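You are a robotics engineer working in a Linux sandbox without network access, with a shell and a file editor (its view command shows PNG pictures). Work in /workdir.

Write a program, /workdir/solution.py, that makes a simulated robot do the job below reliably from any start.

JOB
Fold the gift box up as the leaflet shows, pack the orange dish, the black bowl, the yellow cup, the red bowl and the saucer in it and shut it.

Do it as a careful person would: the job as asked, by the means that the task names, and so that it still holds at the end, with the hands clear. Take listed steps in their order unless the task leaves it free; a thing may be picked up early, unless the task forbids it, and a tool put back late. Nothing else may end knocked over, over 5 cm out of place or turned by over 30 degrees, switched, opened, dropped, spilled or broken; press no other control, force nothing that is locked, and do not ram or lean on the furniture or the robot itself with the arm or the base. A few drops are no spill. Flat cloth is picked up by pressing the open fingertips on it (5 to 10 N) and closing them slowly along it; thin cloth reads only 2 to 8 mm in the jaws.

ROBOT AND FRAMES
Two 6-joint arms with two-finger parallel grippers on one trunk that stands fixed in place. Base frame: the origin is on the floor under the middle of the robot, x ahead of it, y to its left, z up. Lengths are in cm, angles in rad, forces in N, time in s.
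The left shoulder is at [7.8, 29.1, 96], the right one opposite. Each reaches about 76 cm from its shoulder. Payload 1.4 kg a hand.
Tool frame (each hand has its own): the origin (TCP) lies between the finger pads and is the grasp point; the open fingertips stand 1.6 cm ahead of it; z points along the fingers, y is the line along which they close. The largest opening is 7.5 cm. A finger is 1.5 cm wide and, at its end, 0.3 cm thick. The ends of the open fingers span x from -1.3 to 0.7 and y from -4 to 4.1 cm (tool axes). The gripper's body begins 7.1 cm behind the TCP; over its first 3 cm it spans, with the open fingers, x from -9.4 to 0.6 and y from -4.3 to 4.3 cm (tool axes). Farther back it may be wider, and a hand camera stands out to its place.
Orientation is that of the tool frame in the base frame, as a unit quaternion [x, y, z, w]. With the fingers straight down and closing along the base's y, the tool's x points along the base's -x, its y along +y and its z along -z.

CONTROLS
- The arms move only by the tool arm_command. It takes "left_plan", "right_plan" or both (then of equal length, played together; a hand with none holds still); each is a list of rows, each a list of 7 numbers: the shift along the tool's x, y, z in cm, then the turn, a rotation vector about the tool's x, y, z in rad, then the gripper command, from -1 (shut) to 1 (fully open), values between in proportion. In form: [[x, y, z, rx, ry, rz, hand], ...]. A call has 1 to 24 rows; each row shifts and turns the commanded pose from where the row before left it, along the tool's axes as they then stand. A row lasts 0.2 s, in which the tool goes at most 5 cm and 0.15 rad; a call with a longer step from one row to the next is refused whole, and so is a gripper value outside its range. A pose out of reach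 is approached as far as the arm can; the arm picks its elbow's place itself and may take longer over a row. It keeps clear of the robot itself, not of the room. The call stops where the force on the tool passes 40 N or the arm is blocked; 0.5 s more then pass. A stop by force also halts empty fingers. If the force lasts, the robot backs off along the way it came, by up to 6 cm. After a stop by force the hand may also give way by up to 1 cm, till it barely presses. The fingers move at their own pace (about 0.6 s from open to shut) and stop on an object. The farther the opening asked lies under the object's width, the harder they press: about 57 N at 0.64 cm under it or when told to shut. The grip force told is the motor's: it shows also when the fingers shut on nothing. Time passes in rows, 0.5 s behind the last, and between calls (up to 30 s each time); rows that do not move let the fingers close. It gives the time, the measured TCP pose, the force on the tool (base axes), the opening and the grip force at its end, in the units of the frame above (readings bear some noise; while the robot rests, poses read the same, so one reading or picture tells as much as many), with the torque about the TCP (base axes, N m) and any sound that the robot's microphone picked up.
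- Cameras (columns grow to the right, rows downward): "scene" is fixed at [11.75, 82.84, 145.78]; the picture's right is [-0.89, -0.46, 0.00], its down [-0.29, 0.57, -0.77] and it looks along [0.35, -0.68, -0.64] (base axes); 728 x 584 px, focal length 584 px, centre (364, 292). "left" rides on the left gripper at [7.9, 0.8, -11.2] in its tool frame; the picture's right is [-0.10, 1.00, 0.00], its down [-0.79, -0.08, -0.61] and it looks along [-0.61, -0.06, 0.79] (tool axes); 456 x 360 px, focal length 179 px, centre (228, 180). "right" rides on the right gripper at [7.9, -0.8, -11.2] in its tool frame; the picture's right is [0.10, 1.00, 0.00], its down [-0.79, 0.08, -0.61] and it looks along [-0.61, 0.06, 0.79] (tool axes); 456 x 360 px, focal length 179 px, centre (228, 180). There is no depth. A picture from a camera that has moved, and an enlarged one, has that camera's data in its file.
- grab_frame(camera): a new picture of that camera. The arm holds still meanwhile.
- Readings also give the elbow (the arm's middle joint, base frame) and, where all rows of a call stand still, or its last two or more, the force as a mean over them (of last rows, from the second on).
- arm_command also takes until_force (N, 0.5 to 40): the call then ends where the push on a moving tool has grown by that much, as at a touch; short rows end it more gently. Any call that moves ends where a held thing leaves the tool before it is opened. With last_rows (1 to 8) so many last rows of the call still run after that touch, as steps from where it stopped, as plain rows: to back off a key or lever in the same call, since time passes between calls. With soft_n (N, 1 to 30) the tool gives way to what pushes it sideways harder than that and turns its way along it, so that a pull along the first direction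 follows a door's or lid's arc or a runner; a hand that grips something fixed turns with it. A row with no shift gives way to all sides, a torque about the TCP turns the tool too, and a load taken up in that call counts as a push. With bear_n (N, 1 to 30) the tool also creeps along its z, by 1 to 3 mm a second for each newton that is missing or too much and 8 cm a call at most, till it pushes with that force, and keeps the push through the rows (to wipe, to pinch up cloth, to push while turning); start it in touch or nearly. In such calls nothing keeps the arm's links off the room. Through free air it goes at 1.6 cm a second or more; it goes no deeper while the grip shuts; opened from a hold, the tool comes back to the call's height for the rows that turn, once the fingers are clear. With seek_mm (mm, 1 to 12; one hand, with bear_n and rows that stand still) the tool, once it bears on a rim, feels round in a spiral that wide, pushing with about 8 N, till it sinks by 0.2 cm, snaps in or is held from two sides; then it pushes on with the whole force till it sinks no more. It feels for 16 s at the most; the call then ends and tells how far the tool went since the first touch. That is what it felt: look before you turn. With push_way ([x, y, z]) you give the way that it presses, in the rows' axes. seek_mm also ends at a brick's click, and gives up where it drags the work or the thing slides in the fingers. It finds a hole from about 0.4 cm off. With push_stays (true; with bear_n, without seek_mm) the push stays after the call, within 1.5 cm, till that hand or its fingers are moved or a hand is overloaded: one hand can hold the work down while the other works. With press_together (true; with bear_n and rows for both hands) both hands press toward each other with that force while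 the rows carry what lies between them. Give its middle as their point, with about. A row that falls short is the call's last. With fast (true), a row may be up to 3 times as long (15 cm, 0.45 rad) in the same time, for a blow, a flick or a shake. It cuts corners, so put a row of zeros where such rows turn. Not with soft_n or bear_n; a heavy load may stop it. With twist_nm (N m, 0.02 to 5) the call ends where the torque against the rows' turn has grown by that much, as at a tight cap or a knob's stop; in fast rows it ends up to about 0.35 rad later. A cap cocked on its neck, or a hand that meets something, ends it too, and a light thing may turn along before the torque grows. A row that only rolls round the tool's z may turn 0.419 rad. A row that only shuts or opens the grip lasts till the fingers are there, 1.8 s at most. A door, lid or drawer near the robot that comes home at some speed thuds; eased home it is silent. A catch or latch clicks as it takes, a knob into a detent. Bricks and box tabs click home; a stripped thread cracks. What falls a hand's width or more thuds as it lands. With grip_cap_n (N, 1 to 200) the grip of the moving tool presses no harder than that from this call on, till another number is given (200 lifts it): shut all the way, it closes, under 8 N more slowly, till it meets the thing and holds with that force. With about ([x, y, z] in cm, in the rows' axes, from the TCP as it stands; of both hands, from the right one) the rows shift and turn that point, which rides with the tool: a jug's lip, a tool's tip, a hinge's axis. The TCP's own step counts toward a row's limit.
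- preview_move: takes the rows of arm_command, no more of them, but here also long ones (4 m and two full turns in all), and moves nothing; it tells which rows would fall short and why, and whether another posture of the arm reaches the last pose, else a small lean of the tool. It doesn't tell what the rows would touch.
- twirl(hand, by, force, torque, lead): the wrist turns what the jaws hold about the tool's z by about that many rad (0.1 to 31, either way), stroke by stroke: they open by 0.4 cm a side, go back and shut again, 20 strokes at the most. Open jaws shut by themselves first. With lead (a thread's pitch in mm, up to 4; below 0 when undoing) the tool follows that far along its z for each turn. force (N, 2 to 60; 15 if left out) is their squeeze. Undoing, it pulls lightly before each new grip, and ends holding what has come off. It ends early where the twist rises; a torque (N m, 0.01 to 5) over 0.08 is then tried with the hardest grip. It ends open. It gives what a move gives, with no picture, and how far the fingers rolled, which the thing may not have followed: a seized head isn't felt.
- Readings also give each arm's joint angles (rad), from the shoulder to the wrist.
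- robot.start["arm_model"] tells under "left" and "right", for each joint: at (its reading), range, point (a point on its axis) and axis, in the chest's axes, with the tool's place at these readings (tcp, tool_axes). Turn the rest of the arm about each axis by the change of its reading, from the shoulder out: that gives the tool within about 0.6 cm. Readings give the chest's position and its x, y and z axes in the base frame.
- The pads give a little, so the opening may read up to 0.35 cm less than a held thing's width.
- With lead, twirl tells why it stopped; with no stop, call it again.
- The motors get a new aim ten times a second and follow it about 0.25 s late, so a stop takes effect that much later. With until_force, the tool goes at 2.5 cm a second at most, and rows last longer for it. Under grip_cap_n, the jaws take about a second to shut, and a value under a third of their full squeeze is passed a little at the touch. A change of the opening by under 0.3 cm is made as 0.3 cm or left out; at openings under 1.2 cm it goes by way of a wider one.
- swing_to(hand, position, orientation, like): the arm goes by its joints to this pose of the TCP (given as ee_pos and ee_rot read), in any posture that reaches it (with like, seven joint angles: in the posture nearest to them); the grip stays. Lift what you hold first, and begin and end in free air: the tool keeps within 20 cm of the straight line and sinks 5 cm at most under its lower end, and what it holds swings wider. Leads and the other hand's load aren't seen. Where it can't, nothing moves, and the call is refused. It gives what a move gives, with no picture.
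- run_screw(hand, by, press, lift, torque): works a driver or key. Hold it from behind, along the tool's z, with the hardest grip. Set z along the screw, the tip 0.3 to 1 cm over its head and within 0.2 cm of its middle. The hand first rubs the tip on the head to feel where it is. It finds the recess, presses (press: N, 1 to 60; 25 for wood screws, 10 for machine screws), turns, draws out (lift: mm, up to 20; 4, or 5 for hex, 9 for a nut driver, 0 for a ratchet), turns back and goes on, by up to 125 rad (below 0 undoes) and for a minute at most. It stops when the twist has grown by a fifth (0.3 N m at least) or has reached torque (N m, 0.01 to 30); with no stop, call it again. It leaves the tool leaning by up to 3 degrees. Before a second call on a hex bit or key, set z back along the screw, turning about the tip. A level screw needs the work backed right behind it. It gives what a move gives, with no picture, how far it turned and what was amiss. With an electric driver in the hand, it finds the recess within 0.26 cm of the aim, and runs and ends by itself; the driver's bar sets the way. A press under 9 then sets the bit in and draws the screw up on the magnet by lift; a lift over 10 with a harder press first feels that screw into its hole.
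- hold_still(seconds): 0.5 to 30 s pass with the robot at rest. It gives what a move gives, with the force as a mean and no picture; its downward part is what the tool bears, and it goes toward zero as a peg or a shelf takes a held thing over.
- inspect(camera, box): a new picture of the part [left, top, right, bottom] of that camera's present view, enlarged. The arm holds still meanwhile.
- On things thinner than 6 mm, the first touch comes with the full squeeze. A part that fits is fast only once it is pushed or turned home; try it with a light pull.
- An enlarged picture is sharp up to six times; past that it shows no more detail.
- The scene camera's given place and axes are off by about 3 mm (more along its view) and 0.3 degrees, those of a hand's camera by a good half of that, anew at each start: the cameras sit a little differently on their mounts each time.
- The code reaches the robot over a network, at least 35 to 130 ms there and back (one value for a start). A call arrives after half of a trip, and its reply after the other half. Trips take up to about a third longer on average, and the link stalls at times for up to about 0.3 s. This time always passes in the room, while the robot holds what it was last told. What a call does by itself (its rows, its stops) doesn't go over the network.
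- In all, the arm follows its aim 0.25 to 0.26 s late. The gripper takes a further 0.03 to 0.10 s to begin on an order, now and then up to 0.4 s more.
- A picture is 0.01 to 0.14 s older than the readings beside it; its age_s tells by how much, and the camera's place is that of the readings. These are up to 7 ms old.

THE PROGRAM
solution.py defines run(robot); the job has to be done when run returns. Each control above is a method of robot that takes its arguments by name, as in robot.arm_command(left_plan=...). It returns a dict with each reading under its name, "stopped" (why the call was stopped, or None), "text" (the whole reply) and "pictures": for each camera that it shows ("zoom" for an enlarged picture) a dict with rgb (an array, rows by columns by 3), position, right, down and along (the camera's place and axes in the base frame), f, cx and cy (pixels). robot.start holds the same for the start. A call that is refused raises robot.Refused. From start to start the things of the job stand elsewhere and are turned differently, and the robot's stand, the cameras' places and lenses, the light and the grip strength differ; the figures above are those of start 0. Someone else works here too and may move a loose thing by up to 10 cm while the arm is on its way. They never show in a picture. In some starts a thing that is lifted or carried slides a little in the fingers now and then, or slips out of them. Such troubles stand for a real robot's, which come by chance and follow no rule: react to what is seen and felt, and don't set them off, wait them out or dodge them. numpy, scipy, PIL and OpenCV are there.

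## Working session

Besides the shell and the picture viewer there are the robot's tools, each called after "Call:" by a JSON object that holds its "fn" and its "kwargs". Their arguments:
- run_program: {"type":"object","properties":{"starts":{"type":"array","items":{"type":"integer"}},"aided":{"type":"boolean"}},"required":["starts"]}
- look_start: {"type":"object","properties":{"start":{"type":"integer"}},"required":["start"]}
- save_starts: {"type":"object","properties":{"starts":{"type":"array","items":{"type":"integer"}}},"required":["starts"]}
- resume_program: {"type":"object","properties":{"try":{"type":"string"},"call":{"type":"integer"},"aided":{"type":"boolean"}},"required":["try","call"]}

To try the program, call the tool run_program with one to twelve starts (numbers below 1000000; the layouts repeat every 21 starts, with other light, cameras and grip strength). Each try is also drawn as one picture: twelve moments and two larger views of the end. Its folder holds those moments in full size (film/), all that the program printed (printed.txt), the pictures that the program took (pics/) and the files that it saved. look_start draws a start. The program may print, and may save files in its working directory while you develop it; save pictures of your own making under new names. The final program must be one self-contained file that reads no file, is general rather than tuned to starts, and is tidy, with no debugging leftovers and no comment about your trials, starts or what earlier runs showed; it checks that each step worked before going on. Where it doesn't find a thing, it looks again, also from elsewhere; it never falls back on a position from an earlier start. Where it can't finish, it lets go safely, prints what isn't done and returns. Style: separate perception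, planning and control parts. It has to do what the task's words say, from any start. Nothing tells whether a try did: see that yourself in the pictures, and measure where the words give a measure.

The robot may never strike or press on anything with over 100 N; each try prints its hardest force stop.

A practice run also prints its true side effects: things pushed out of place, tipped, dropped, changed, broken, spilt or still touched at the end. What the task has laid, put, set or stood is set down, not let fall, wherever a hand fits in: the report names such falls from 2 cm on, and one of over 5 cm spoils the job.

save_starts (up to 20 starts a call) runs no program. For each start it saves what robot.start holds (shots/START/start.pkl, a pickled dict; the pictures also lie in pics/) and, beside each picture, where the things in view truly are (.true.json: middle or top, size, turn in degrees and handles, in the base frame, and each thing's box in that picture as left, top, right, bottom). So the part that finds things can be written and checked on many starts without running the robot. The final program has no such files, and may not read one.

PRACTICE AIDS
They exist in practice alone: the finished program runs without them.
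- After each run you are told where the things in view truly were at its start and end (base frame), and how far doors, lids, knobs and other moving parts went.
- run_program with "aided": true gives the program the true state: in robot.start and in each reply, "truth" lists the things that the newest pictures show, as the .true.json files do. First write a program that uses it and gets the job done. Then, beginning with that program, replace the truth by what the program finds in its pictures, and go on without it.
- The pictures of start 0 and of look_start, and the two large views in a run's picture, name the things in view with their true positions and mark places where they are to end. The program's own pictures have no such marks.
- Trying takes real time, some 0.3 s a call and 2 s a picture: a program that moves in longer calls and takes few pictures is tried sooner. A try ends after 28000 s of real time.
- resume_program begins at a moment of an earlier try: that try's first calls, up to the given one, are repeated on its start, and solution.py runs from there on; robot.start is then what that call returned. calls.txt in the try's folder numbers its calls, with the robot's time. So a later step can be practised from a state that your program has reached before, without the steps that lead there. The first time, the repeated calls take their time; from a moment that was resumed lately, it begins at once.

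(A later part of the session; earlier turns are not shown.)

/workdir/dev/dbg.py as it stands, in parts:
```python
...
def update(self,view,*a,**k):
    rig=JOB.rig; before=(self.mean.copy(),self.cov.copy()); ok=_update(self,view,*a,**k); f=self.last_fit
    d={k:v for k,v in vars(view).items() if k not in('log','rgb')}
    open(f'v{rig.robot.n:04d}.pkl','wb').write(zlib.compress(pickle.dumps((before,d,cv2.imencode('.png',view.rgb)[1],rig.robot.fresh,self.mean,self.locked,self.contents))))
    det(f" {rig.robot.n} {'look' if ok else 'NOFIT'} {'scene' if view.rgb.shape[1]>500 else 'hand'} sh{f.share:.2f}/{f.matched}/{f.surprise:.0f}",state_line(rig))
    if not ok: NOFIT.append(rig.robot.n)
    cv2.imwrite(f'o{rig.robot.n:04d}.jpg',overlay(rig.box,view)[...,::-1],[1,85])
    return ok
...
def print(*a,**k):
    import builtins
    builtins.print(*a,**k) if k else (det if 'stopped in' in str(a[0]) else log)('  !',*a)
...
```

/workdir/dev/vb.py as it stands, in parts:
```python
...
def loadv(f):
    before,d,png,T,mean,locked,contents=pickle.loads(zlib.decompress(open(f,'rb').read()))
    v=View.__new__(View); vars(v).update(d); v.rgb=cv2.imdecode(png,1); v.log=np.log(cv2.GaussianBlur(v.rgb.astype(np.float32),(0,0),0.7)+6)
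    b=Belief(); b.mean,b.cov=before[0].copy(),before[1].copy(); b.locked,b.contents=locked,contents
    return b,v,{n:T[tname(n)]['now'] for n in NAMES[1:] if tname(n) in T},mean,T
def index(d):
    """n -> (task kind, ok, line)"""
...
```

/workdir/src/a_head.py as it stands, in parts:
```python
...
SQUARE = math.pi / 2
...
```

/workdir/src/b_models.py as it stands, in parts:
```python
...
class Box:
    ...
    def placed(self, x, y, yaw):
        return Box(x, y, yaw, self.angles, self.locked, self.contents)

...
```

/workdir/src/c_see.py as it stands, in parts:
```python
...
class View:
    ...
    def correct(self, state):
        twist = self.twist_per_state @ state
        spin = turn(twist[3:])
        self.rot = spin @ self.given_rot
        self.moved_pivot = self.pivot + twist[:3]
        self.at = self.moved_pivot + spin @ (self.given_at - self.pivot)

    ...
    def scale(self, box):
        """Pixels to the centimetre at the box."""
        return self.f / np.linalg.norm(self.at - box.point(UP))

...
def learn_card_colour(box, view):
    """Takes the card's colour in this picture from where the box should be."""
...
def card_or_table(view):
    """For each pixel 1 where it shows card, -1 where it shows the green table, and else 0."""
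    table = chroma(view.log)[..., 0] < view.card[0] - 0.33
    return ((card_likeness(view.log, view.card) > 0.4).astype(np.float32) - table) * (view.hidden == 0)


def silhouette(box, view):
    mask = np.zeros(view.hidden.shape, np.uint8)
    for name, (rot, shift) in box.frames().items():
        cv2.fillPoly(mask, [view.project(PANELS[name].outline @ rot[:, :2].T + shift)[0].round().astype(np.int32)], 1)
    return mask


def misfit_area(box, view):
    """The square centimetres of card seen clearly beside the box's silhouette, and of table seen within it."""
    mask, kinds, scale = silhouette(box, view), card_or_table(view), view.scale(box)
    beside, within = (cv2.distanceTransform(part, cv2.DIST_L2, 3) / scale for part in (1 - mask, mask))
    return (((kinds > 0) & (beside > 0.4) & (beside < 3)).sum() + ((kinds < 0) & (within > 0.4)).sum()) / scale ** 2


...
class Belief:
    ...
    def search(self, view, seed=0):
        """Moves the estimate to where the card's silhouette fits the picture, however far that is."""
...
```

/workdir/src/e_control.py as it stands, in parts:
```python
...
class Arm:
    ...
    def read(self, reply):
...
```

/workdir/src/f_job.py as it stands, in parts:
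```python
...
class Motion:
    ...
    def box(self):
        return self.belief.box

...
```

```bash
cd /workdir; cat tmp/tk.py; python3 tmp/tk.py 078 | head -60; python3 tmp/bk.py 078 | head -40
```

```text
import re,glob,sys
for d in sorted(glob.glob(f'runs/{sys.argv[1]}_*')):
    for t in open(d+'/detail.txt').read().split('## ')[1:]:
        h=t.split('\n')[0].split()
        if h[1] not in('Tuck','Pinch'): continue
        L=[l for l in t.split('\n') if re.match(r'\s+\d+ '+h[3][0]+' at',l)]
        res=re.findall(r'\n\d+ '+h[1]+r' .*?fw \S*?/(\d+) wt \S*?/(\d+) iw \S*?/(\d+)',t)
        if not res or len(L)<4: continue
        o=[]
        for l in L[-7:-1] if h[1]=='Tuck' else L[:-1]:
            m=re.search(r'at \[(.*?)\] goal \[(.*?)\] drot \[(.*?)\] F \[(.*?)\] o (\S+) (\S+)',l); f=lambda s:[float(x) for x in s.split()]
            a,g,dr,F=map(f,m.groups()[:4]); o.append(f"{a[1]:.1f},{a[2]:.1f} r{dr[0]:.0f} F{F[1]:.0f},{F[2]:.0f} o{float(m[5]):.2f}/{float(m[6]):.0f}")
        print(d.split('start')[1],h[0],h[1][0],h[3][1:],'/'.join(res[0]),'|',' | '.join(o[-5:]))
1 396 T (0.0,1.0,0.0) 90/77/102 | -6.1,0.7 r1 F-1,-2 o2.50/6 | -7.6,0.9 r0 F-1,3 o0.89/24 | -7.6,0.9 r0 F-1,3 o0.89/24 | -7.8,0.9 r0 F-0,2 o2.28/0 | -7.5,0.9 r0 F-1,3 o0.85/51
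10 261 T (0.0,1.0,0.0) 90/81/98 | -6.2,0.7 r1 F-1,-1 o2.48/8 | -7.7,0.9 r-0 F-0,3 o0.87/34 | -7.7,0.9 r0 F-0,3 o0.87/34 | -7.7,0.9 r0 F-0,3 o2.28/0 | -7.7,0.9 r0 F-0,3 o0.85/56
11 339 T (1.5,1.0,0.0) 59/63/17 | -7.6,5.5 r1 F1,-19 o0.00/42 | -6.8,5.4 r0 F3,-21 o2.42/0 | -6.8,5.4 r0 F3,-24 o2.44/0 | -8.0,5.4 r0 F3,-19 o0.76/1 | -8.2,5.4 r-0 F3,-19 o0.00/41
11 365 T (-1.5,1.0,0.2) 90/70/108 | -6.2,1.4 r0 F0,-7 o2.42/4 | -7.9,1.5 r1 F0,-2 o0.89/18 | -7.7,1.5 r0 F0,-3 o0.89/18 | -7.3,1.2 r1 F-0,-2 o2.30/0 | -7.8,1.1 r0 F0,-1 o0.84/54
11 391 P (0.0,1.0,0.2) 52/53/62 | -7.4,0.4 r-1 F1,-2 o2.50/0 | -7.0,0.6 r-1 F0,-2 o2.50/0 | -7.6,1.0 r-0 F-0,-2 o0.92/6 | -7.6,1.0 r-0 F-0,-2 o0.84/54
11 419 T (0.0,1.0,0.0) 90/76/103 | -7.1,0.3 r-1 F1,-5 o2.44/0 | -7.9,0.8 r0 F0,-2 o0.88/21 | -7.9,0.8 r0 F0,-2 o0.88/21 | -7.9,0.9 r-0 F0,-3 o2.28/0 | -7.8,0.9 r0 F0,-3 o0.84/54
13 316 T (-1.5,1.0,0.0) 90/70/108 | -6.5,0.6 r-0 F-0,-3 o2.26/0 | -7.8,1.1 r0 F0,-1 o0.88/25 | -7.7,1.1 r0 F-0,0 o0.88/25 | -7.8,1.1 r0 F-0,0 o2.28/0 | -7.7,1.1 r0 F0,-1 o0.84/58
13 347 P (0.0,1.0,0.0) 90/73/106 | -7.0,0.4 r-2 F0,-3 o2.24/0 | -7.6,1.1 r0 F-0,-0 o0.88/23 | -7.6,1.1 r0 F-0,-1 o0.88/22 | -7.6,1.1 r0 F-0,-2 o2.30/2 | -7.6,1.1 r0 F-0,-1 o0.84/58
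18 393 T (0.0,1.0,0.0) 64/68/18 | -6.9,5.6 r3 F0,-17 o0.00/42 | -7.0,5.6 r0 F3,-19 o2.43/0 | -7.0,5.6 r0 F4,-23 o2.43/0 | -7.0,5.6 r3 F2,-20 o0.80/5 | -7.0,5.6 r3 F2,-19 o0.00/44
18 411 T (-1.5,1.0,0.0) 90/70/108 | -7.6,3.5 r1 F-0,-10 o1.44/57 | -6.4,0.7 r1 F-0,-1 o2.43/1 | -6.4,0.7 r0 F-0,-0 o2.43/1 | -7.8,0.8 r0 F-0,0 o0.90/11 | -7.8,0.8 r0 F-0,1 o0.83/57
18 436 P (0.0,1.0,0.0) 90/70/108 | -7.1,0.4 r-1 F0,-0 o2.50/0 | -7.0,0.4 r-1 F0,-0 o2.50/0 | -7.7,1.2 r1 F-0,-1 o0.93/7 | -7.6,1.2 r1 F-0,1 o0.83/57
18 456 P (-1.5,1.0,0.0) 90/70/109 | -7.0,0.3 r-1 F0,0 o2.50/0 | -6.8,0.3 r-1 F0,-1 o2.50/0 | -7.6,1.0 r0 F-1,3 o0.93/7 | -7.6,1.0 r0 F-0,1 o0.83/57
18 492 T (0.0,1.0,0.2) 49/54/62 | -5.2,0.9 r4 F-1,9 o0.00/40 | -3.6,0.6 r5 F-4,2 o2.43/0 | -3.5,0.5 r5 F-4,2 o2.43/0 | -5.1,0.4 r4 F-4,6 o0.83/0 | -5.0,0.3 r5 F-4,6 o0.00/42
18 511 T (1.5,1.0,0.3) 48/52/62 | -8.0,5.3 r-0 F-1,-18 o0.83/52 | -7.1,5.2 r-1 F0,-22 o2.27/0 | -7.0,5.0 r-1 F-0,-28 o2.27/0 | -8.1,5.3 r-1 F-1,-23 o0.93/12 | -8.0,5.3 r-1 F-1,-23 o0.61/45
18 541 T (1.5,1.0,0.0) 48/52/61 | -8.0,5.3 r0 F1,-18 o0.93/45 | -7.1,5.2 r-0 F2,-19 o2.24/0 | -7.1,5.2 r-0 F2,-24 o2.24/1 | -8.2,5.2 r-0 F1,-19 o0.93/12 | -8.2,5.3 r0 F1,-17 o0.70/48
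18 561 T (-1.5,1.0,0.2) 48/50/61 | -8.0,5.3 r-0 F0,-19 o0.86/50 | -6.8,5.2 r-1 F1,-19 o2.50/1 | -6.8,5.2 r-1 F2,-25 o2.50/1 | -8.0,5.3 r-1 F1,-20 o0.99/16 | -7.9,5.3 r-1 F1,-18 o0.74/43
18 594 T (1.5,1.0,0.2) 48/52/61 | -7.9,5.3 r0 F1,-19 o0.90/46 | -6.9,5.2 r-1 F2,-20 o2.53/0 | -6.9,5.2 r-1 F2,-25 o2.53/0 | -8.0,5.3 r-0 F1,-22 o0.99/11 | -8.0,5.3 r-0 F1,-22 o0.70/43
18 613 T (-1.5,1.0,0.3) 90/76/103 | -6.6,0.8 r-1 F0,-3 o2.24/0 | -7.9,2.0 r-0 F0,-3 o0.86/34 | -7.9,2.0 r-0 F0,-2 o0.86/33 | -7.8,2.0 r-0 F0,-2 o2.27/0 | -7.9,2.0 r-0 F0,-2 o0.86/57
2 373 T (0.0,1.0,0.0) 62/62/19 | -7.8,5.3 r1 F1,-16 o0.00/37 | -7.1,5.1 r-0 F3,-15 o2.47/0 | -7.2,5.1 r-1 F4,-20 o2.47/1 | -8.4,5.2 r0 F4,-17 o0.87/3 | -8.6,5.2 r0 F4,-17 o0.00/39
2 421 T (1.5,1.0,0.0) 90/76/103 | -7.8,3.5 r0 F0,-14 o1.29/50 | -6.5,0.5 r-1 F1,-7 o2.28/9 | -6.6,0.5 r-0 F0,-5 o2.24/7 | -7.8,1.1 r-0 F0,-3 o1.03/14 | -7.7,1.1 r-0 F0,-2 o0.84/50
2 506 P (0.0,1.0,0.0) 90/94/86 | -6.1,0.1 r0 F-0,4 o2.51/0 | -6.4,0.2 r0 F0,3 o2.51/0 | -7.6,1.0 r0 F-0,5 o0.80/0 | -7.6,1.0 r0 F-0,4 o0.00/38
2 543 T (-1.5,1.0,0.3) 89/88/91 | -6.7,0.3 r-0 F0,-3 o2.43/0 | -8.1,1.2 r-1 F1,-1 o0.87/28 | -8.0,1.2 r-1 F0,-0 o0.87/28 | -8.0,1.2 r-0 F0,-0 o2.28/0 | -8.0,1.3 r-1 F0,-0 o0.87/49
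2 564 P (-1.5,1.0,0.0) 89/88/92 | -6.8,-0.0 r-1 F0,5 o2.47/0 | -6.7,0.0 r-1 F0,3 o2.47/0 | -7.8,1.2 r0 F-0,3 o0.91/10 | -7.7,1.3 r0 F-0,4 o0.87/50
3 348 T (0.0,1.0,0.0) 90/79/100 | -7.2,2.4 r2 F-1,-5 o1.75/55 | -6.1,0.6 r1 F-1,-1 o2.51/8 | -6.3,0.6 r0 F-1,-2 o2.51/7 | -7.7,1.1 r-0 F-0,-0 o0.91/11 | -7.6,1.1 r-0 F-0,-0 o0.84/55
3 370 P (0.0,1.0,0.0) 90/80/99 | -6.9,0.4 r-1 F0,-2 o2.51/0 | -6.7,0.4 r-1 F-0,-3 o2.51/0 | -7.6,0.8 r0 F-0,-0 o0.91/8 | -7.7,0.8 r0 F-0,0 o0.84/55
4 287 T (0.0,1.0,0.0) 90/80/99 | -6.3,1.2 r-0 F-0,-4 o2.44/2 | -7.7,1.0 r-0 F0,-0 o0.87/32 | -7.6,1.0 r-0 F0,-0 o0.87/32 | -7.7,0.9 r-0 F0,-1 o2.26/0 | -7.6,0.8 r-0 F-0,-1 o0.84/54
5 283 T (0.0,1.0,0.0) 90/81/98 | -7.7,1.8 r-0 F-2,4 o0.86/50 | -6.4,0.1 r-0 F-2,9 o2.48/0 | -6.5,0.2 r-0 F-2,8 o2.48/0 | -7.6,1.0 r-0 F-2,9 o0.92/9 | -7.6,1.0 r-0 F-2,9 o0.86/50
7 362 T (0.0,1.0,0.0) 42/64/18 | -7.2,5.3 r2 F-0,-11 o0.00/41 | -6.8,5.3 r1 F2,-10 o2.39/0 | -6.8,5.3 r1 F3,-20 o2.39/0 | -7.3,5.3 r2 F1,-10 o0.92/2 | -7.3,5.3 r2 F1,-13 o0.00/44
7 379 T (-1.5,1.0,0.0) 90/70/109 | -7.3,3.1 r2 F-1,-5 o1.59/60 | -6.2,1.5 r0 F-1,1 o2.39/2 | -6.3,1.3 r0 F-0,-1 o2.42/2 | -7.3,1.8 r-1 F-0,-1 o0.90/13 | -7.2,1.7 r-1 F-0,0 o0.85/60
7 405 P (0.0,1.0,0.0) 90/70/109 | -6.7,0.2 r-1 F0,-3 o2.48/0 | -6.7,0.2 r-1 F0,-3 o2.48/0 | -7.7,0.8 r-0 F-0,0 o0.92/8 | -7.9,0.8 r0 F-0,-0 o0.83/60
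7 428 T (1.5,1.0,0.3) 90/77/102 | -7.9,1.5 r0 F0,-4 o0.85/53 | -6.6,0.2 r0 F0,-3 o2.44/0 | -6.7,0.3 r0 F0,-4 o2.46/0 | -8.1,1.4 r-0 F0,-3 o0.87/35 | -8.0,1.3 r-0 F-0,-3 o0.87/35
9 348 T (0.0,1.0,0.0) 90/78/101 | -7.5,2.8 r1 F-0,-7 o1.77/44 | -6.6,1.3 r-1 F0,-4 o2.44/3 | -6.6,1.3 r-1 F0,-5 o2.47/4 | -7.9,1.1 r-0 F0,0 o0.91/10 | -7.9,1.1 r-0 F0,0 o0.83/59
1 (1.5,1.0,0.2) fw 47/46 wt 7/1 iw 22/25 → 36/54/10 | -11.4,3.2 r0 F-1,2 o2.37 | -10.7,4.0 r2 F-1,-2 o0.27 | -12.7,2.2 r-1 F-5,-6 o0.34 | -12.7,2.1 r1 F-4,1 o0.27 | -12.7,2.2 r2 F-2,0 o0.23 | -12.6,2.5 r1 F-4,-4 o0.23
10 (1.5,1.0,0.2) fw 42/43 wt 7/1 iw 23/26 → 34/57/8 | -11.7,3.1 r0 F0,-1 o2.45 | -11.0,4.0 r2 F-0,-3 o0.26 | -12.4,2.5 r0 F-5,-7 o0.34 | -12.8,1.9 r1 F-5,-2 o0.32 | -12.7,2.1 r1 F-3,-2 o0.26 | -12.7,2.2 r1 F-3,-2 o0.24
11 (-1.5,1.0,0.3) fw 46/45 wt 4/1 iw 21/23 → 24/56/14 | -11.4,3.3 r-0 F-0,1 o2.40 | -10.5,4.4 r2 F-0,-3 o0.25 | -10.5,4.3 r5 F-5,-16 o0.30 | -13.4,0.4 r1 F-5,-4 o0.23 | -13.1,1.7 r1 F-5,-5 o0.23 | -13.0,2.1 r1 F-3,-2 o0.23
13 (-1.5,1.0,0.2) fw 45/46 wt 8/1 iw 25/28 → 30/58/11 | -11.7,3.4 r-0 F1,-3 o2.44 | -10.7,4.3 r2 F0,-5 o0.28 | -11.4,3.9 r3 F-4,-16 o0.36 | -13.4,0.9 r1 F-5,-4 o0.22 | -13.1,2.2 r1 F-5,-6 o0.22 | -13.1,2.3 r1 F-4,-5 o0.22
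18 (-1.5,1.0,0.3) fw 43/44 wt 8/3 iw 25/26 → 94/26/0 | -11.8,3.1 r-0 F-1,2 o2.43 | -10.2,4.5 r4 F-1,-4 o0.26 | -9.7,4.7 r6 F-7,-14 o0.29 | -9.0,4.7 r11 F-9,-20 o0.29 | -9.0,4.7 r11 F-9,-20 o0.29
18 (1.5,1.0,0.3) fw 53/54 wt 15/12 iw 13/15 → 62/9/11 | -11.3,3.5 r-0 F-0,2 o2.37 | -9.8,4.5 r3 F-1,-2 o0.26 | -9.8,4.6 r6 F-6,-12 o0.26 | -9.0,4.6 r12 F-8,-16 o0.26 | -8.0,4.1 r14 F-13,-20 o0.38 | -5.6,5.1 r21 F-15,-34 o0.26
18 (1.5,1.0,0.2) fw 63/58 wt 9/9 iw 10/11 → 28/58/11 | -10.4,4.0 r-0 F0,-1 o2.40 | -9.7,4.5 r2 F-0,-3 o0.26 | -10.5,4.3 r5 F-5,-18 o0.29 | -13.7,0.4 r2 F-5,-2 o0.22 | -13.5,1.6 r2 F-3,-2 o0.22 | -13.4,2.1 r0 F-1,-0 o0.22
2 (1.5,1.0,0.2) fw 43/43 wt 9/4 iw 25/24 → 30/54/12 | -11.8,3.0 r-0 F-1,2 o2.43 | -11.0,3.9 r2 F-1,-3 o0.30 | -11.7,3.6 r2 F-6,-10 o0.42 | -13.7,1.0 r0 F-4,-1 o0.23 | -13.2,2.3 r1 F-3,-3 o0.23 | -13.2,2.3 r1 F-2,-1 o0.23
3 (1.5,1.0,0.2) fw 46/47 wt 6/1 iw 22/22 → 25/58/13 | -11.6,3.3 r-0 F0,0 o2.43 | -10.5,4.4 r3 F0,-7 o0.27 | -10.7,4.3 r5 F-6,-14 o0.34 | -13.5,0.5 r1 F-5,-4 o0.23 | -13.2,2.0 r1 F-4,-5 o0.23 | -13.1,2.0 r0 F-3,-4 o0.23
4 (1.5,1.0,0.2) fw 45/46 wt 8/1 iw 23/25 → 32/55/10 | -11.5,3.5 r0 F0,-1 o2.35 | -11.1,4.0 r1 F0,-5 o0.29 | -12.4,3.0 r1 F-4,-12 o0.38 | -13.3,1.7 r0 F-4,-4 o0.23 | -12.7,2.8 r1 F-4,-5 o0.23 | -12.9,2.4 r1 F-4,-5 o0.23
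5 (1.5,1.0,0.2) fw 39/39 wt 25/6 iw 5/26 → 34/59/9 | -11.6,3.2 r0 F-1,1 o2.37 | -11.5,3.5 r1 F-0,-1 o0.29 | -12.5,2.6 r-0 F-5,-3 o0.34 | -12.7,2.1 r1 F-4,2 o0.34 | -12.6,2.1 r1 F-3,-2 o0.25 | -12.7,2.1 r1 F-3,-2 o0.23
7 (1.5,1.0,0.2) fw 44/46 wt 6/1 iw 24/26 → 33/55/9 | -11.7,3.4 r0 F0,-0 o2.39 | -11.3,4.0 r2 F-0,-3 o0.30 | -11.8,3.5 r2 F-5,-12 o0.35 | -13.3,1.2 r1 F-4,-2 o0.23 | -12.8,2.7 r2 F-3,-2 o0.23 | -12.8,2.5 r2 F-3,-3 o0.23
9 (1.5,1.0,0.2) fw 40/44 wt 18/1 iw 10/22 → 29/56/12 | -11.7,3.2 r0 F0,-1 o2.39 | -10.8,4.1 r3 F-1,-3 o0.26 | -10.2,4.4 r6 F-6,-16 o0.29 | -13.8,0.6 r0 F-5,-8 o0.23 | -13.5,2.1 r1 F-4,-6 o0.23 | -13.4,2.4 r-0 F-3,-5 o0.23
```

```bash
cd /workdir; cat > tmp/sw.py <<'E'
import re,glob,sys
f=lambda s:[float(x) for x in s.split()]
rows=[]
for d in sorted(glob.glob(f'runs/{sys.argv[1]}_*')):
    for t in open(d+'/detail.txt').read().split('## ')[1:]:
        h=t.split('\n')[0].split()
        if h[1]!='Swing': continue
        L=[l for l in t.split('\n') if re.match(r'\s+\d+ '+h[3][0]+' at',l)]
        res=re.findall(r'\n\d+ Swing .*?\b'+h[2]+r' (\d+)\S*?/(\d+)',t.split('\n',1)[1].replace('Swing '+h[2],'Swing x'))
        if not res or len(L)<2: continue
        m=re.search(r'at \[(.*?)\] goal \[(.*?)\] drot \[(.*?)\] F \[(.*?)\] o (\S+) (\S+)',L[-2]); a,g,dr,F=map(f,m.groups()[:4])
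        rows.append((int(res[0][1]),f"{res[0][0]} s{d.split('start')[1]} {h[2]} {h[3]} e{[round(x-y,1) for x,y in zip(a,g)]} dr{[int(x) for x in dr]} F{[int(x) for x in F]} o{m[5]}/{float(m[6]):.0f}".replace(', ',',')))
for r in sorted(rows): print(*r)
E
python3 tmp/sw.py 078
```

```text
78 87 s10 ffe r(-0.7,1.0,-1.2) e[-1.9,0.5,-0.2] dr[0,4,0] F[0,-1,-4] o0.2/54
79 87 s13 ffe r(-0.7,1.0,-1.2) e[-1.8,0.3,0.3] dr[0,4,1] F[0,-1,-4] o0.18/58
79 88 s5 fbe l(0.7,-1.0,1.4) e[-2.5,-0.9,-0.3] dr[-1,6,-2] F[1,1,-6] o0.21/50
80 86 s18 ffe r(-0.7,1.0,-1.2) e[-1.9,0.3,0.0] dr[0,4,1] F[0,-1,0] o0.19/57
81 82 s11 nfe r(0.7,1.0,1.6) e[2.5,0.2,0.4] dr[0,-5,0] F[0,-1,-1] o0.2/54
81 82 s7 nbe l(-0.7,-1.0,-1.9) e[1.5,0.0,0.6] dr[0,-3,1] F[1,0,0] o0.21/60
81 84 s10 fbe l(0.7,-1.0,1.2) e[-1.8,0.1,0.2] dr[0,3,-2] F[0,0,4] o0.2/56
83 81 s10 nfe r(0.7,1.0,1.6) e[2.0,0.1,0.2] dr[1,-4,0] F[0,1,6] o0.19/56
84 80 s11 fbe l(0.7,-1.0,1.2) e[-1.0,0.2,-0.2] dr[0,2,-1] F[-1,0,0] o0.2/54
84 84 s5 nfe r(0.7,1.0,1.4) e[0.6,0.3,0.1] dr[1,-2,-1] F[2,0,3] o0.21/50
84 85 s10 nbe l(-0.7,-1.0,-1.6) e[0.8,0.2,0.0] dr[-1,0,1] F[2,0,-7] o0.2/56
84 86 s18 fbe l(0.7,-1.0,1.2) e[-0.4,-0.5,-0.2] dr[-1,1,-1] F[-2,1,1] o0.19/56
84 86 s4 fbe l(0.7,-1.0,1.2) e[-0.5,-0.2,-0.2] dr[0,1,-1] F[-2,0,1] o0.2/54
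84 86 s5 nbe l(-0.7,-1.0,-1.6) e[0.7,-0.1,0.2] dr[0,-1,1] F[2,0,-2] o0.21/50
84 87 s13 nbe l(-0.7,-1.0,-1.6) e[0.5,0.5,0.0] dr[0,0,0] F[2,-1,1] o0.18/58
84 88 s13 fbe l(0.7,-1.0,1.2) e[-0.3,0.0,0.2] dr[0,0,-1] F[-2,0,5] o0.18/58
84 88 s7 fbe l(0.7,-1.0,1.2) e[-1.0,-0.7,-0.2] dr[0,1,-2] F[-1,1,2] o0.18/60
84 88 s9 fbe l(0.7,-1.0,1.2) e[-0.9,-0.1,-0.1] dr[0,2,-1] F[-2,0,3] o0.21/59
84 90 s7 ffe r(-0.7,1.0,-1.2) e[-0.7,0.1,0.0] dr[0,2,1] F[-1,0,0] o0.18/60
84 92 s1 ffe r(-0.7,1.0,-1.2) e[-0.6,0.8,0.0] dr[1,1,1] F[-2,-1,2] o0.2/51
84 93 s3 ffe r(-0.7,1.0,-1.2) e[-1.2,0.6,-0.4] dr[1,3,1] F[0,-1,-3] o0.23/54
84 93 s9 ffe r(-0.7,1.0,-1.4) e[-0.9,0.2,0.0] dr[-1,1,1] F[-1,0,-2] o0.21/58
85 82 s9 nfe r(0.7,1.0,1.6) e[0.6,0.0,0.2] dr[0,-1,0] F[2,0,2] o0.18/59
85 84 s2 nfe r(0.7,1.0,1.6) e[0.6,0.1,0.0] dr[0,-1,-1] F[2,0,-2] o0.19/50
85 84 s7 nfe r(0.7,1.0,1.6) e[0.5,0.1,0.0] dr[0,0,-1] F[2,0,-1] o0.21/60
85 85 s1 nbe l(-0.7,-1.0,-1.6) e[0.3,0.1,0.0] dr[0,-1,1] F[2,0,2] o0.23/52
85 85 s13 nfe r(0.7,1.0,1.4) e[0.5,0.1,-0.2] dr[0,0,0] F[2,0,-1] o0.2/58
85 85 s18 nbe l(-0.7,-1.0,-1.6) e[0.3,0.0,0.2] dr[0,0,1] F[2,0,-3] o0.19/57
85 85 s2 fbe l(0.7,-1.0,1.2) e[-0.4,-0.6,0.3] dr[-1,1,-1] F[-1,1,-2] o0.19/50
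85 85 s4 nfe r(0.7,1.0,1.6) e[0.6,0.1,-0.1] dr[0,-1,-1] F[2,0,-3] o0.2/54
85 86 s1 fbe l(0.7,-1.0,1.4) e[-0.4,-0.1,-0.1] dr[0,0,-1] F[-2,0,1] o0.2/51
85 86 s11 nbe l(-0.7,-1.0,-1.6) e[0.3,0.2,0.1] dr[0,0,1] F[3,0,0] o0.22/54
85 86 s3 nbe l(-0.7,-1.0,-1.4) e[0.6,0.1,0.3] dr[-1,-1,0] F[2,0,0] o0.19/55
85 87 s3 fbe l(0.7,-1.0,1.2) e[0.0,0.3,0.2] dr[1,0,-1] F[-2,-1,-1] o0.19/55
85 87 s4 nbe l(-0.7,-1.0,-1.6) e[0.3,0.0,0.2] dr[0,0,0] F[3,0,-3] o0.2/54
85 88 s1 nfe r(0.7,1.0,1.6) e[0.6,-0.1,0.1] dr[0,-1,-1] F[2,0,0] o0.2/52
85 88 s4 ffe r(-0.7,1.0,-1.2) e[-0.4,0.3,0.3] dr[1,0,1] F[-2,0,3] o0.2/54
85 88 s9 nbe l(-0.7,-1.0,-1.6) e[0.2,-0.4,0.1] dr[-1,0,1] F[3,1,0] o0.21/59
85 89 s18 nfe r(0.7,1.0,1.6) e[0.7,-0.1,0.2] dr[0,-1,0] F[2,0,-2] o0.19/57
85 90 s2 nbe l(-0.7,-1.0,-1.6) e[0.2,0.0,0.0] dr[-1,0,1] F[3,0,1] o0.19/51
85 90 s3 nfe r(0.7,1.0,1.6) e[0.9,0.2,0.0] dr[1,-1,-1] F[2,0,1] o0.19/55
85 92 s2 ffe r(-0.7,1.0,-1.4) e[-0.6,0.1,0.0] dr[0,2,1] F[-1,0,-4] o0.19/50
85 93 s11 ffe r(-0.7,1.0,-1.2) e[-0.7,0.3,0.0] dr[1,2,1] F[-1,-1,-2] o0.2/54
85 93 s5 ffe r(-0.7,1.0,-1.2) e[-0.4,0.4,-0.2] dr[1,0,1] F[-2,-1,5] o0.21/50
```

```bash
cd /workdir; cat dev/vb.py; cat tmp/p1.py | head -40; grep -n "find_dish" -r dev tmp src | cut -c1-100 | head
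```

```text
exec(open('/workdir/dev/off.py').read())
import re,os
def tname(n): return 'gift box '+n.replace('near','left').replace('far','right').replace('wing','lid wing').replace('flap','lid flap')
def loadv(f):
    before,d,png,T,mean,locked,contents=pickle.loads(zlib.decompress(open(f,'rb').read()))
    v=View.__new__(View); vars(v).update(d); v.rgb=cv2.imdecode(png,1); v.log=np.log(cv2.GaussianBlur(v.rgb.astype(np.float32),(0,0),0.7)+6)
    b=Belief(); b.mean,b.cov=before[0].copy(),before[1].copy(); b.locked,b.contents=locked,contents
    return b,v,{n:T[tname(n)]['now'] for n in NAMES[1:] if tname(n) in T},mean,T
def index(d):
    """n -> (task kind, ok, line)"""
    out={};kind='';head=0
    for l in open(d+'/detail.txt'):
        if l.startswith('##'): kind=l.split()[2]; head=int(l.split()[1]); moved=False
        if re.match(r'\s+\d+ [lr] at',l): last=int(l.split()[0])
        m=re.match(r' (\d+) (look|NOFIT) (\w+)',l)
        if m: out.setdefault(int(m[1]),[kind,False,m[3],head]); out[int(m[1])][1]|=m[2]=='look'
    return out
exec(open('dev/off.py').read())
rooms=pickle.load(open('tmp/rooms.pkl','rb'))
def sim(n,verbose):
    room,box=rooms[n]; box=Box(*box.place); pl=Planner(room); t0=time.time(); out=[]
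    for i in range(70):
        t1=time.time()
        try: task=pl.plan(box)
        except Failed as e: out.append(f'FAILED {e}'); break
        if task is None: break
        w=task.way; c=pl.rate(w,box.place[None],np.arange(1))[1]
        if verbose: print(i,task,w.hand,[np.round(x,2).tolist() for x in w.style],round(float(w.cost),2),c.round(2),task.holder and (np.round(task.holder.style[0],1).tolist(),round(float(task.holder.cost),2)),f'{time.time()-t1:.1f}s',flush=True)
        pl.note(task)
        if isinstance(task,(Drag,Slide)): box=box.placed(*task.path[-1]); out.append(f'[{box.x:.0f},{box.y:.0f},{D(box.yaw):.0f}]')
        elif isinstance(task,Pack): box=box.copy(); box.contents[task.name]=w.style[0]; del room.dishes[task.name]; out.append(f'{task.name[0]}{c[0]:.1f}')
        elif isinstance(task,(Park,Draw)): room.dishes[task.name]=box.point(w.style[0]); out.append(f'{type(task).__name__} {task.name[:3]}{room.dishes[task.name][:2].round()}')
        else: box=task.outcome(box); out.append(f'{type(task).__name__[:2]}{c[0]:.1f}')
    print(n,rooms[n][1].place[:2].round(),' '.join(out),f'{time.time()-t0:.0f}s',flush=True)
for n in sys.argv[2:]: sim(int(n),sys.argv[1]=='v')
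tmp/c6.py:8:            c,sc=find_dish(v,k,DISHES[name],vec(48,0,TABLE),(38,70)); t=r.truth.get(name
tmp/c5.py:7:    room=Room(); room.survey(views,rig.box); room.find_dishes(views,DN); rooms[n]=(room,
tmp/e2.py:10:between('c_see2.py','def find_dish(','class Room','''def centred(view, pixels, dish, ce
tmp/e2.py:34:sub('c_see2.py','''    def find_dishes(self, views, names):''','''    def sighting(self
tmp/e2.py:54:    def find_dishes(self, views, names):''')
tmp/e2.py:55:between('c_see2.py','            sightings = [find_dish(','        return found','''   
tmp/e3.py:2:between('c_see2.py','    def find_dishes(self, views, names):','    def table_margin',''
tmp/e3.py:20:sub('f_job.py','''        self.room.find_dishes(views, DISHES)''','''        self.room.
tmp/e3.py:36:sub('f_job.py','''        for name in self.room.find_dishes(views[:1], near):
tmp/e3.py:40:sub('f_job.py','''        centre, score = find_dish(view, colour_kinds(view), DISHES[na
```

```bash
cd /workdir; cat > tmp/mf.py <<'E'
exec(open('/workdir/dev/vb.py').read())
import glob
for d in sorted(glob.glob('runs/078_*')):
    for n,(kind,ok,cam,head) in index(d).items():
        if kind!='Pack' or ok: continue
        b,v,T,mean,TT=loadv(f'{d}/v{n:04d}.pkl'); v.correct(b.mean); box=b.box; learn_card_colour(box,v)
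        seen=(card_or_table(v)*silhouette(box,v)>0).sum()/v.scale(box)**2
        t=TT.get('gift box'); e=math.hypot(t['centre'][0]-box.x,t['centre'][1]-box.y) if t else -1
        sh=[[round(misfit_area(box.placed(box.x+r*math.cos(a),box.y+r*math.sin(a),box.yaw),v)) for a in np.arange(4)*SQUARE] for r in (1,2,4)]
        print(d.split('start')[1],n,cam,f'e{e:.1f} seen{seen:.0f} mis{misfit_area(box,v):.1f}',sh)
E
OMP_NUM_THREADS=1 python3 tmp/mf.py
```

```text
1 631 hand e0.4 seen263 mis17.0 [[58, 39, 23, 22], [109, 67, 59, 41], [123, 75, 153, 93]]
10 773 hand e0.4 seen168 mis34.5 [[38, 54, 56, 38], [67, 87, 72, 51], [159, 105, 53, 100]]
11 757 hand e0.2 seen383 mis25.4 [[50, 85, 39, 2], [68, 101, 65, 7], [111, 90, 68, 42]]
11 781 hand e0.2 seen0 mis0.0 [[0, 0, 0, 0], [0, 0, 0, 0], [0, 0, 0, 0]]
11 785 hand e0.2 seen0 mis0.0 [[0, 0, 0, 0], [0, 0, 0, 0], [0, 46, 0, 0]]
11 808 hand e0.2 seen148 mis0.0 [[11, 7, 0, 0], [29, 23, 1, 1], [39, 48, 15, 3]]
11 828 hand e0.2 seen0 mis0.0 [[0, 0, 0, 0], [0, 0, 0, 0], [0, 0, 0, 0]]
11 843 hand e0.2 seen0 mis0.0 [[0, 0, 0, 0], [0, 0, 0, 0], [3, 0, 0, 16]]
11 847 hand e0.2 seen224 mis21.6 [[48, 1, 39, 47], [78, 18, 78, 62], [65, 82, 181, 90]]
11 859 hand e0.2 seen42 mis2.6 [[19, 14, 14, 4], [43, 15, 26, 17], [91, 9, 0, 44]]
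11 863 hand e0.2 seen385 mis2.2 [[27, 0, 7, 36], [42, 0, 18, 76], [40, 0, 28, 132]]
11 867 hand e0.2 seen0 mis0.0 [[0, 0, 0, 0], [0, 0, 0, 0], [0, 0, 0, 0]]
13 573 hand e0.0 seen402 mis7.3 [[22, 31, 48, 10], [65, 54, 115, 21], [188, 64, 150, 65]]
13 574 scene e0.0 seen1 mis0.0 [[1, 0, 0, 0], [4, 0, 1, 0], [23, 0, 0, 1]]
13 599 hand e0.2 seen256 mis19.2 [[51, 38, 28, 23], [98, 65, 64, 37], [111, 82, 143, 92]]
13 600 scene e0.2 seen3 mis0.0 [[1, 0, 1, 0], [4, 0, 3, 0], [23, 2, 2, 0]]
13 626 hand e0.2 seen216 mis28.4 [[32, 49, 67, 31], [67, 79, 97, 39], [168, 102, 77, 75]]
13 627 scene e0.2 seen0 mis0.0 [[0, 0, 0, 0], [1, 0, 0, 0], [18, 0, 0, 1]]
13 774 hand e0.1 seen392 mis14.3 [[31, 59, 37, 0], [59, 77, 73, 8], [116, 83, 66, 43]]
13 778 hand e0.1 seen108 mis53.0 [[88, 5, 72, 47], [123, 48, 73, 34], [205, 264, 47, 0]]
13 786 hand e0.1 seen358 mis6.3 [[30, 13, 25, 38], [75, 58, 68, 84], [96, 166, 195, 118]]
13 790 hand e0.1 seen141 mis0.2 [[7, 5, 60, 0], [26, 9, 35, 1], [91, 15, 0, 2]]
13 794 hand e0.1 seen129 mis16.9 [[13, 0, 49, 27], [16, 1, 0, 30], [18, 9, 0, 13]]
13 798 hand e0.1 seen0 mis0.0 [[0, 0, 0, 0], [0, 0, 0, 0], [0, 0, 0, 18]]
13 802 hand e0.1 seen0 mis0.0 [[0, 0, 0, 0], [0, 0, 0, 0], [0, 0, 0, 0]]
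13 821 hand e0.1 seen0 mis0.0 [[0, 0, 0, 0], [0, 0, 0, 0], [0, 0, 0, 0]]
13 825 hand e0.1 seen228 mis0.0 [[5, 14, 1, 0], [18, 32, 15, 4], [35, 52, 46, 20]]
13 833 hand e0.1 seen748 mis72.9 [[83, 105, 101, 73], [120, 133, 133, 76], [189, 153, 138, 100]]
13 837 hand e0.1 seen292 mis23.0 [[48, 20, 73, 53], [88, 39, 55, 62], [159, 71, 0, 39]]
13 845 hand e0.1 seen0 mis0.0 [[0, 0, 0, 0], [0, 0, 0, 0], [0, 0, 0, 0]]
13 860 hand e0.1 seen0 mis0.0 [[0, 0, 0, 0], [0, 0, 0, 0], [5, 0, 0, 0]]
18 975 hand e0.1 seen332 mis16.0 [[23, 77, 33, 0], [37, 98, 58, 4], [70, 88, 61, 39]]
18 991 hand e0.1 seen248 mis2.0 [[8, 38, 41, 0], [29, 64, 57, 4], [66, 75, 33, 33]]
18 999 hand e0.2 seen0 mis0.0 [[0, 0, 0, 0], [0, 0, 0, 0], [0, 0, 0, 0]]
18 1003 hand e0.2 seen0 mis0.0 [[0, 0, 0, 0], [0, 11, 0, 0], [0, 97, 0, 0]]
18 1026 hand e0.1 seen160 mis0.0 [[11, 14, 2, 0], [26, 33, 7, 3], [39, 57, 25, 18]]
18 1042 hand e0.1 seen484 mis26.6 [[65, 63, 32, 6], [86, 85, 55, 6], [118, 101, 118, 18]]
18 1046 hand e0.1 seen0 mis0.0 [[0, 0, 0, 0], [0, 0, 0, 0], [0, 0, 0, 0]]
18 1061 hand e0.1 seen0 mis0.0 [[0, 0, 0, 0], [0, 0, 0, 0], [0, 0, 0, 0]]
18 1065 hand e0.1 seen347 mis30.7 [[78, 0, 77, 73], [95, 14, 140, 88], [91, 93, 248, 117]]
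18 1077 hand e0.1 seen0 mis0.3 [[1, 0, 0, 0], [9, 0, 0, 3], [39, 0, 0, 14]]
18 1081 hand e0.1 seen366 mis37.3 [[43, 17, 52, 67], [54, 9, 62, 101], [69, 3, 55, 124]]
18 1085 hand e0.1 seen0 mis0.0 [[0, 0, 0, 0], [0, 0, 0, 0], [0, 0, 0, 0]]
18 1089 hand e0.1 seen679 mis65.6 [[94, 27, 62, 120], [107, 22, 79, 181], [113, 67, 103, 288]]
5 622 hand e0.2 seen324 mis2.4 [[29, 13, 14, 22], [60, 30, 62, 55], [93, 62, 138, 107]]
7 720 hand e0.4 seen206 mis1.5 [[26, 33, 20, 6], [47, 67, 48, 26], [56, 76, 100, 93]]
7 721 scene e0.4 seen0 mis0.0 [[0, 0, 0, 0], [0, 2, 0, 0], [0, 15, 2, 0]]
7 808 hand e0.5 seen318 mis0.0 [[33, 6, 25, 1], [68, 14, 66, 12], [102, 37, 86, 51]]
7 842 hand e0.4 seen350 mis7.2 [[26, 61, 23, 1], [56, 92, 54, 22], [104, 98, 77, 83]]
7 858 hand e0.4 seen381 mis0.9 [[16, 46, 30, 2], [42, 84, 67, 15], [93, 101, 79, 65]]
7 866 hand e0.4 seen0 mis0.0 [[0, 0, 0, 0], [0, 0, 0, 0], [0, 0, 0, 0]]
7 870 hand e0.4 seen0 mis0.0 [[0, 0, 0, 0], [0, 0, 0, 0], [0, 16, 0, 0]]
7 913 hand e0.4 seen0 mis0.0 [[0, 0, 0, 0], [0, 0, 0, 0], [0, 0, 0, 0]]
7 928 hand e0.4 seen0 mis0.0 [[0, 0, 0, 0], [0, 0, 0, 0], [0, 0, 0, 2]]
7 944 hand e0.4 seen44 mis0.0 [[6, 15, 18, 9], [24, 16, 28, 27], [63, 9, 0, 62]]
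7 952 hand e0.4 seen0 mis0.0 [[0, 0, 0, 0], [0, 0, 0, 0], [0, 0, 0, 0]]
9 605 hand e0.4 seen191 mis26.0 [[41, 49, 46, 27], [74, 76, 69, 32], [186, 79, 62, 68]]
9 606 scene e0.4 seen28 mis0.3 [[4, 0, 0, 4], [9, 0, 1, 9], [14, 0, 18, 18]]
9 616 hand e0.4 seen411 mis9.1 [[42, 47, 8, 9], [73, 91, 30, 18], [133, 96, 71, 45]]
9 617 scene e0.4 seen28 mis0.1 [[4, 0, 0, 4], [9, 0, 0, 9], [14, 0, 15, 18]]
9 634 hand e0.2 seen280 mis18.2 [[53, 41, 24, 20], [102, 71, 56, 30], [118, 79, 184, 68]]
9 635 scene e0.2 seen33 mis0.0 [[5, 0, 0, 5], [9, 1, 3, 10], [12, 2, 21, 24]]
```

```bash
cd /workdir; cat dev/util.py; grep -E "^ (573|574|599|600|626|627) " runs/078_start13/detail.txt | cut -c1-120; grep -E "^ (605|606|616|617|634|635) " runs/078_start9/detail.txt | cut -c1-120; python3 - <<'E'
import cv2,numpy as np
fs=['13/o0573','13/o0599','13/o0626','9/o0605','9/o0616','9/o0634']
ims=[cv2.resize(cv2.imread(f'runs/078_start{f}.jpg'),(608,480),interpolation=cv2.INTER_AREA) for f in fs]
cv2.imwrite('tmp/s.png',np.vstack([np.hstack(ims[:3]),np.hstack(ims[3:])]))
E
```

```text
import json,glob,os,numpy as np,cv2
from PIL import Image
np.set_printoptions(precision=2, suppress=True, linewidth=200)
def last(): return sorted(glob.glob('/workdir/runs/*'))[-1]
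def run(n): return glob.glob(f'/workdir/runs/{n:03d}_*')[0]
def load(path):
    c=json.load(open(path[:-4]+'.json'))
    c={k:(np.array(v) if isinstance(v,list) else v) for k,v in c.items()}
    c['rgb']=np.array(Image.open(path).convert('RGB'))
    return c
def proj(c,P):
    d=np.asarray(P,float)-c['position']
    z=d@c['along']
    return np.stack([c['cx']+c['f']*(d@c['right'])/z,c['cy']+c['f']*(d@c['down'])/z],-1)
def sheet(ims,cols,out,scale=1.0):
    ims=[Image.open(i).convert('RGB') if isinstance(i,str) else (Image.fromarray(i) if isinstance(i,np.ndarray) else i) for i in ims]
    w=int(max(i.width for i in ims)*scale);h=int(max(i.height for i in ims)*scale)
    W=Image.new('RGB',(w*cols,h*((len(ims)+cols-1)//cols)))
    for k,im in enumerate(ims):
        s=min(w/im.width,h/im.height)
        W.paste(im.resize((int(im.width*s),int(im.height*s)),Image.LANCZOS),((k%cols)*w,(k//cols)*h))
    W.save(out)
 573 NOFIT hand sh0.68/49/7 40,-4,-10(e0.0) bw 40 flap 82 nw 95 Fw 96
 574 NOFIT scene sh0.57/4/0 40,-4,-10(e0.0) bw 40/38 flap 82 nw 95 Fw 96
 599 NOFIT hand sh0.63/59/1 40,-4,-10(e0.2) bw 40/38 flap 82 nw 95/98 Fw 96
 600 NOFIT scene sh0.62/8/1 40,-4,-10(e0.2) bw 40/38 flap 82 nw 95 Fw 96
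 626 NOFIT hand sh0.63/57/1 40,-4,-10(e0.2) bw 39/38 flap 82 nw 95 Fw 96/99
 627 NOFIT scene sh0.00/0/0 40,-4,-10(e0.2) bw 39/38 flap 82 nw 95 Fw 96/99
 605 NOFIT hand sh0.62/37/4 43,1,-0(e0.4) bw 37 flap 74 nw 95 Fw 96
 606 NOFIT scene sh0.79/15/2 43,1,-0(e0.4) bw 37 flap 74 nw 95 Fw 96
 616 NOFIT hand sh0.85/29/1 43,1,-0(e0.4) bw 37 flap 74/77 nw 95/93 Fw 96/99
 617 NOFIT scene sh0.74/14/0 43,1,-0(e0.4) bw 37 flap 74/77 nw 95/93 Fw 96/99
 634 NOFIT hand sh0.70/62/0 43,1,-0(e0.2) bw 37/37 flap 75 nw 96/93 Fw 96
 635 NOFIT scene sh0.85/23/1 43,1,-0(e0.2) bw 37/37 flap 75 nw 96/93 Fw 96
```

View /workdir/tmp/s.png

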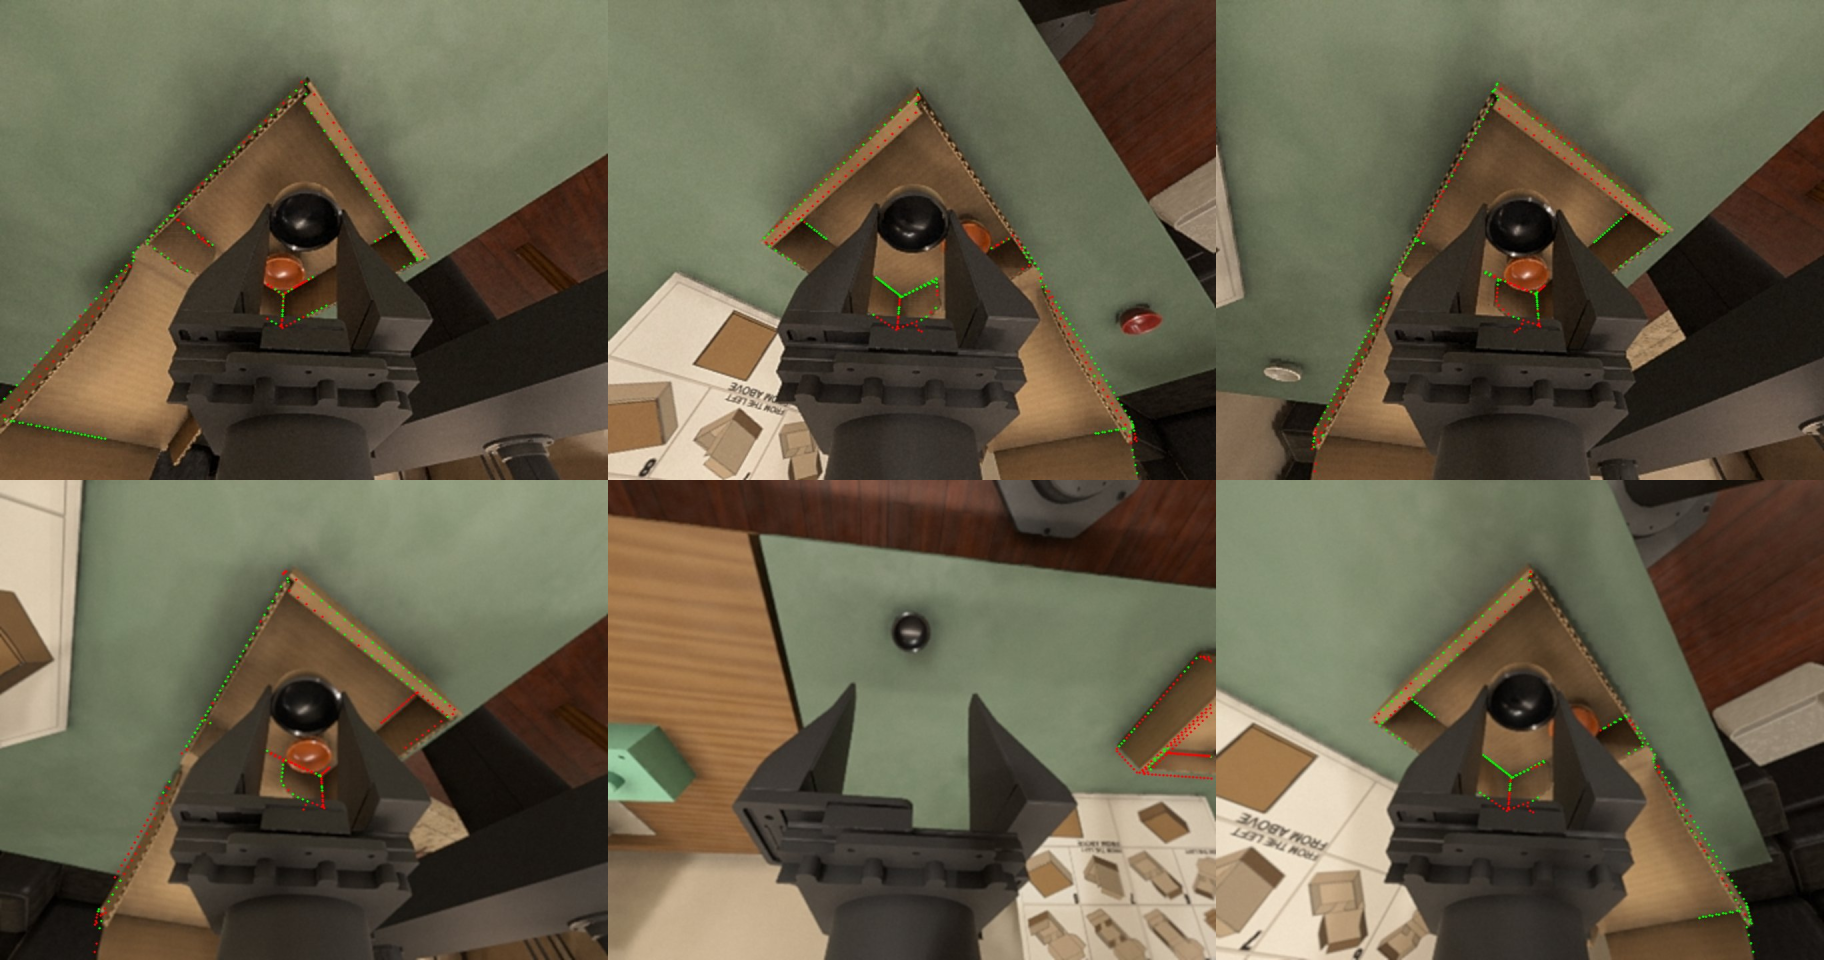

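```bash
cd /workdir; cat > tmp/mf.py <<'E'
exec(open('/workdir/dev/vb.py').read())
rng=np.random.default_rng(0)
for s,n in ((13,573),(13,599),(13,626),(9,605),(9,634),(7,720),(1,631),(5,622)):
    out=[]
    for r in (0,1.5,1.5,3,3,5,5,8):
        b,v,T,mean,TT=loadv(f'runs/078_start{s}/v{n:04d}.pkl'); p0=b.box.place; a=rng.uniform(0,7)
        b.mean[54]+=r*math.cos(a); b.mean[55]+=r*math.sin(a)
        ok=b.update(v,(),0.5); f=b.last_fit
        out.append(f"{r}:{'OK' if ok else 'no'} {f.share:.2f}/{f.matched}/{f.surprise:.0f}")
    print(s,n,' | '.join(out),flush=True)
E
OMP_NUM_THREADS=1 python3 tmp/mf.py
```

```text
13 573 0:OK 0.68/49/7 | 1.5:OK 0.59/41/7 | 1.5:no 0.26/18/7 | 3:no 0.10/8/2 | 3:no 0.21/20/1 | 5:no 0.06/4/4 | 5:no 0.08/15/2 | 8:no 0.05/6/1
13 599 0:OK 0.63/59/1 | 1.5:OK 0.62/60/36 | 1.5:OK 0.58/71/28 | 3:no 0.20/10/4 | 3:no 0.31/16/0 | 5:no 0.19/9/1 | 5:no 0.08/7/0 | 8:OK 0.52/40/0
13 626 0:OK 0.63/57/1 | 1.5:OK 0.55/45/25 | 1.5:OK 0.60/57/20 | 3:no 0.31/16/1 | 3:no 0.14/16/3 | 5:no 0.11/10/0 | 5:no 0.28/33/10 | 8:no 0.26/26/0
9 605 0:OK 0.62/37/4 | 1.5:no 0.57/29/10 | 1.5:no 0.21/19/25 | 3:no 0.20/21/3 | 3:no 0.34/25/8 | 5:no 0.10/11/4 | 5:no 0.17/21/10 | 8:no 0.20/11/0
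9 634 0:OK 0.70/62/0 | 1.5:OK 0.58/63/11 | 1.5:OK 0.53/37/30 | 3:no 0.21/14/1 | 3:no 0.19/15/6 | 5:no 0.13/5/0 | 5:no 0.27/11/2 | 8:no 0.05/4/0
7 720 0:OK 0.60/30/0 | 1.5:no 0.40/24/14 | 1.5:OK 0.69/37/21 | 3:no 0.10/8/4 | 3:no 0.12/12/7 | 5:no 0.29/13/3 | 5:no 0.40/17/1 | 8:no 0.13/15/0
1 631 0:OK 0.66/61/1 | 1.5:no 0.49/49/48 | 1.5:OK 0.51/49/44 | 3:OK 0.61/53/25 | 3:no 0.19/10/0 | 5:no 0.12/6/0 | 5:no 0.16/17/1 | 8:no 0.11/6/0
5 622 0:OK 0.70/57/2 | 1.5:no 0.38/40/9 | 1.5:no 0.44/44/1 | 3:no 0.08/9/2 | 3:no 0.13/12/2 | 5:no 0.46/45/6 | 5:no 0.06/6/0 | 8:no 0.10/14/0
```

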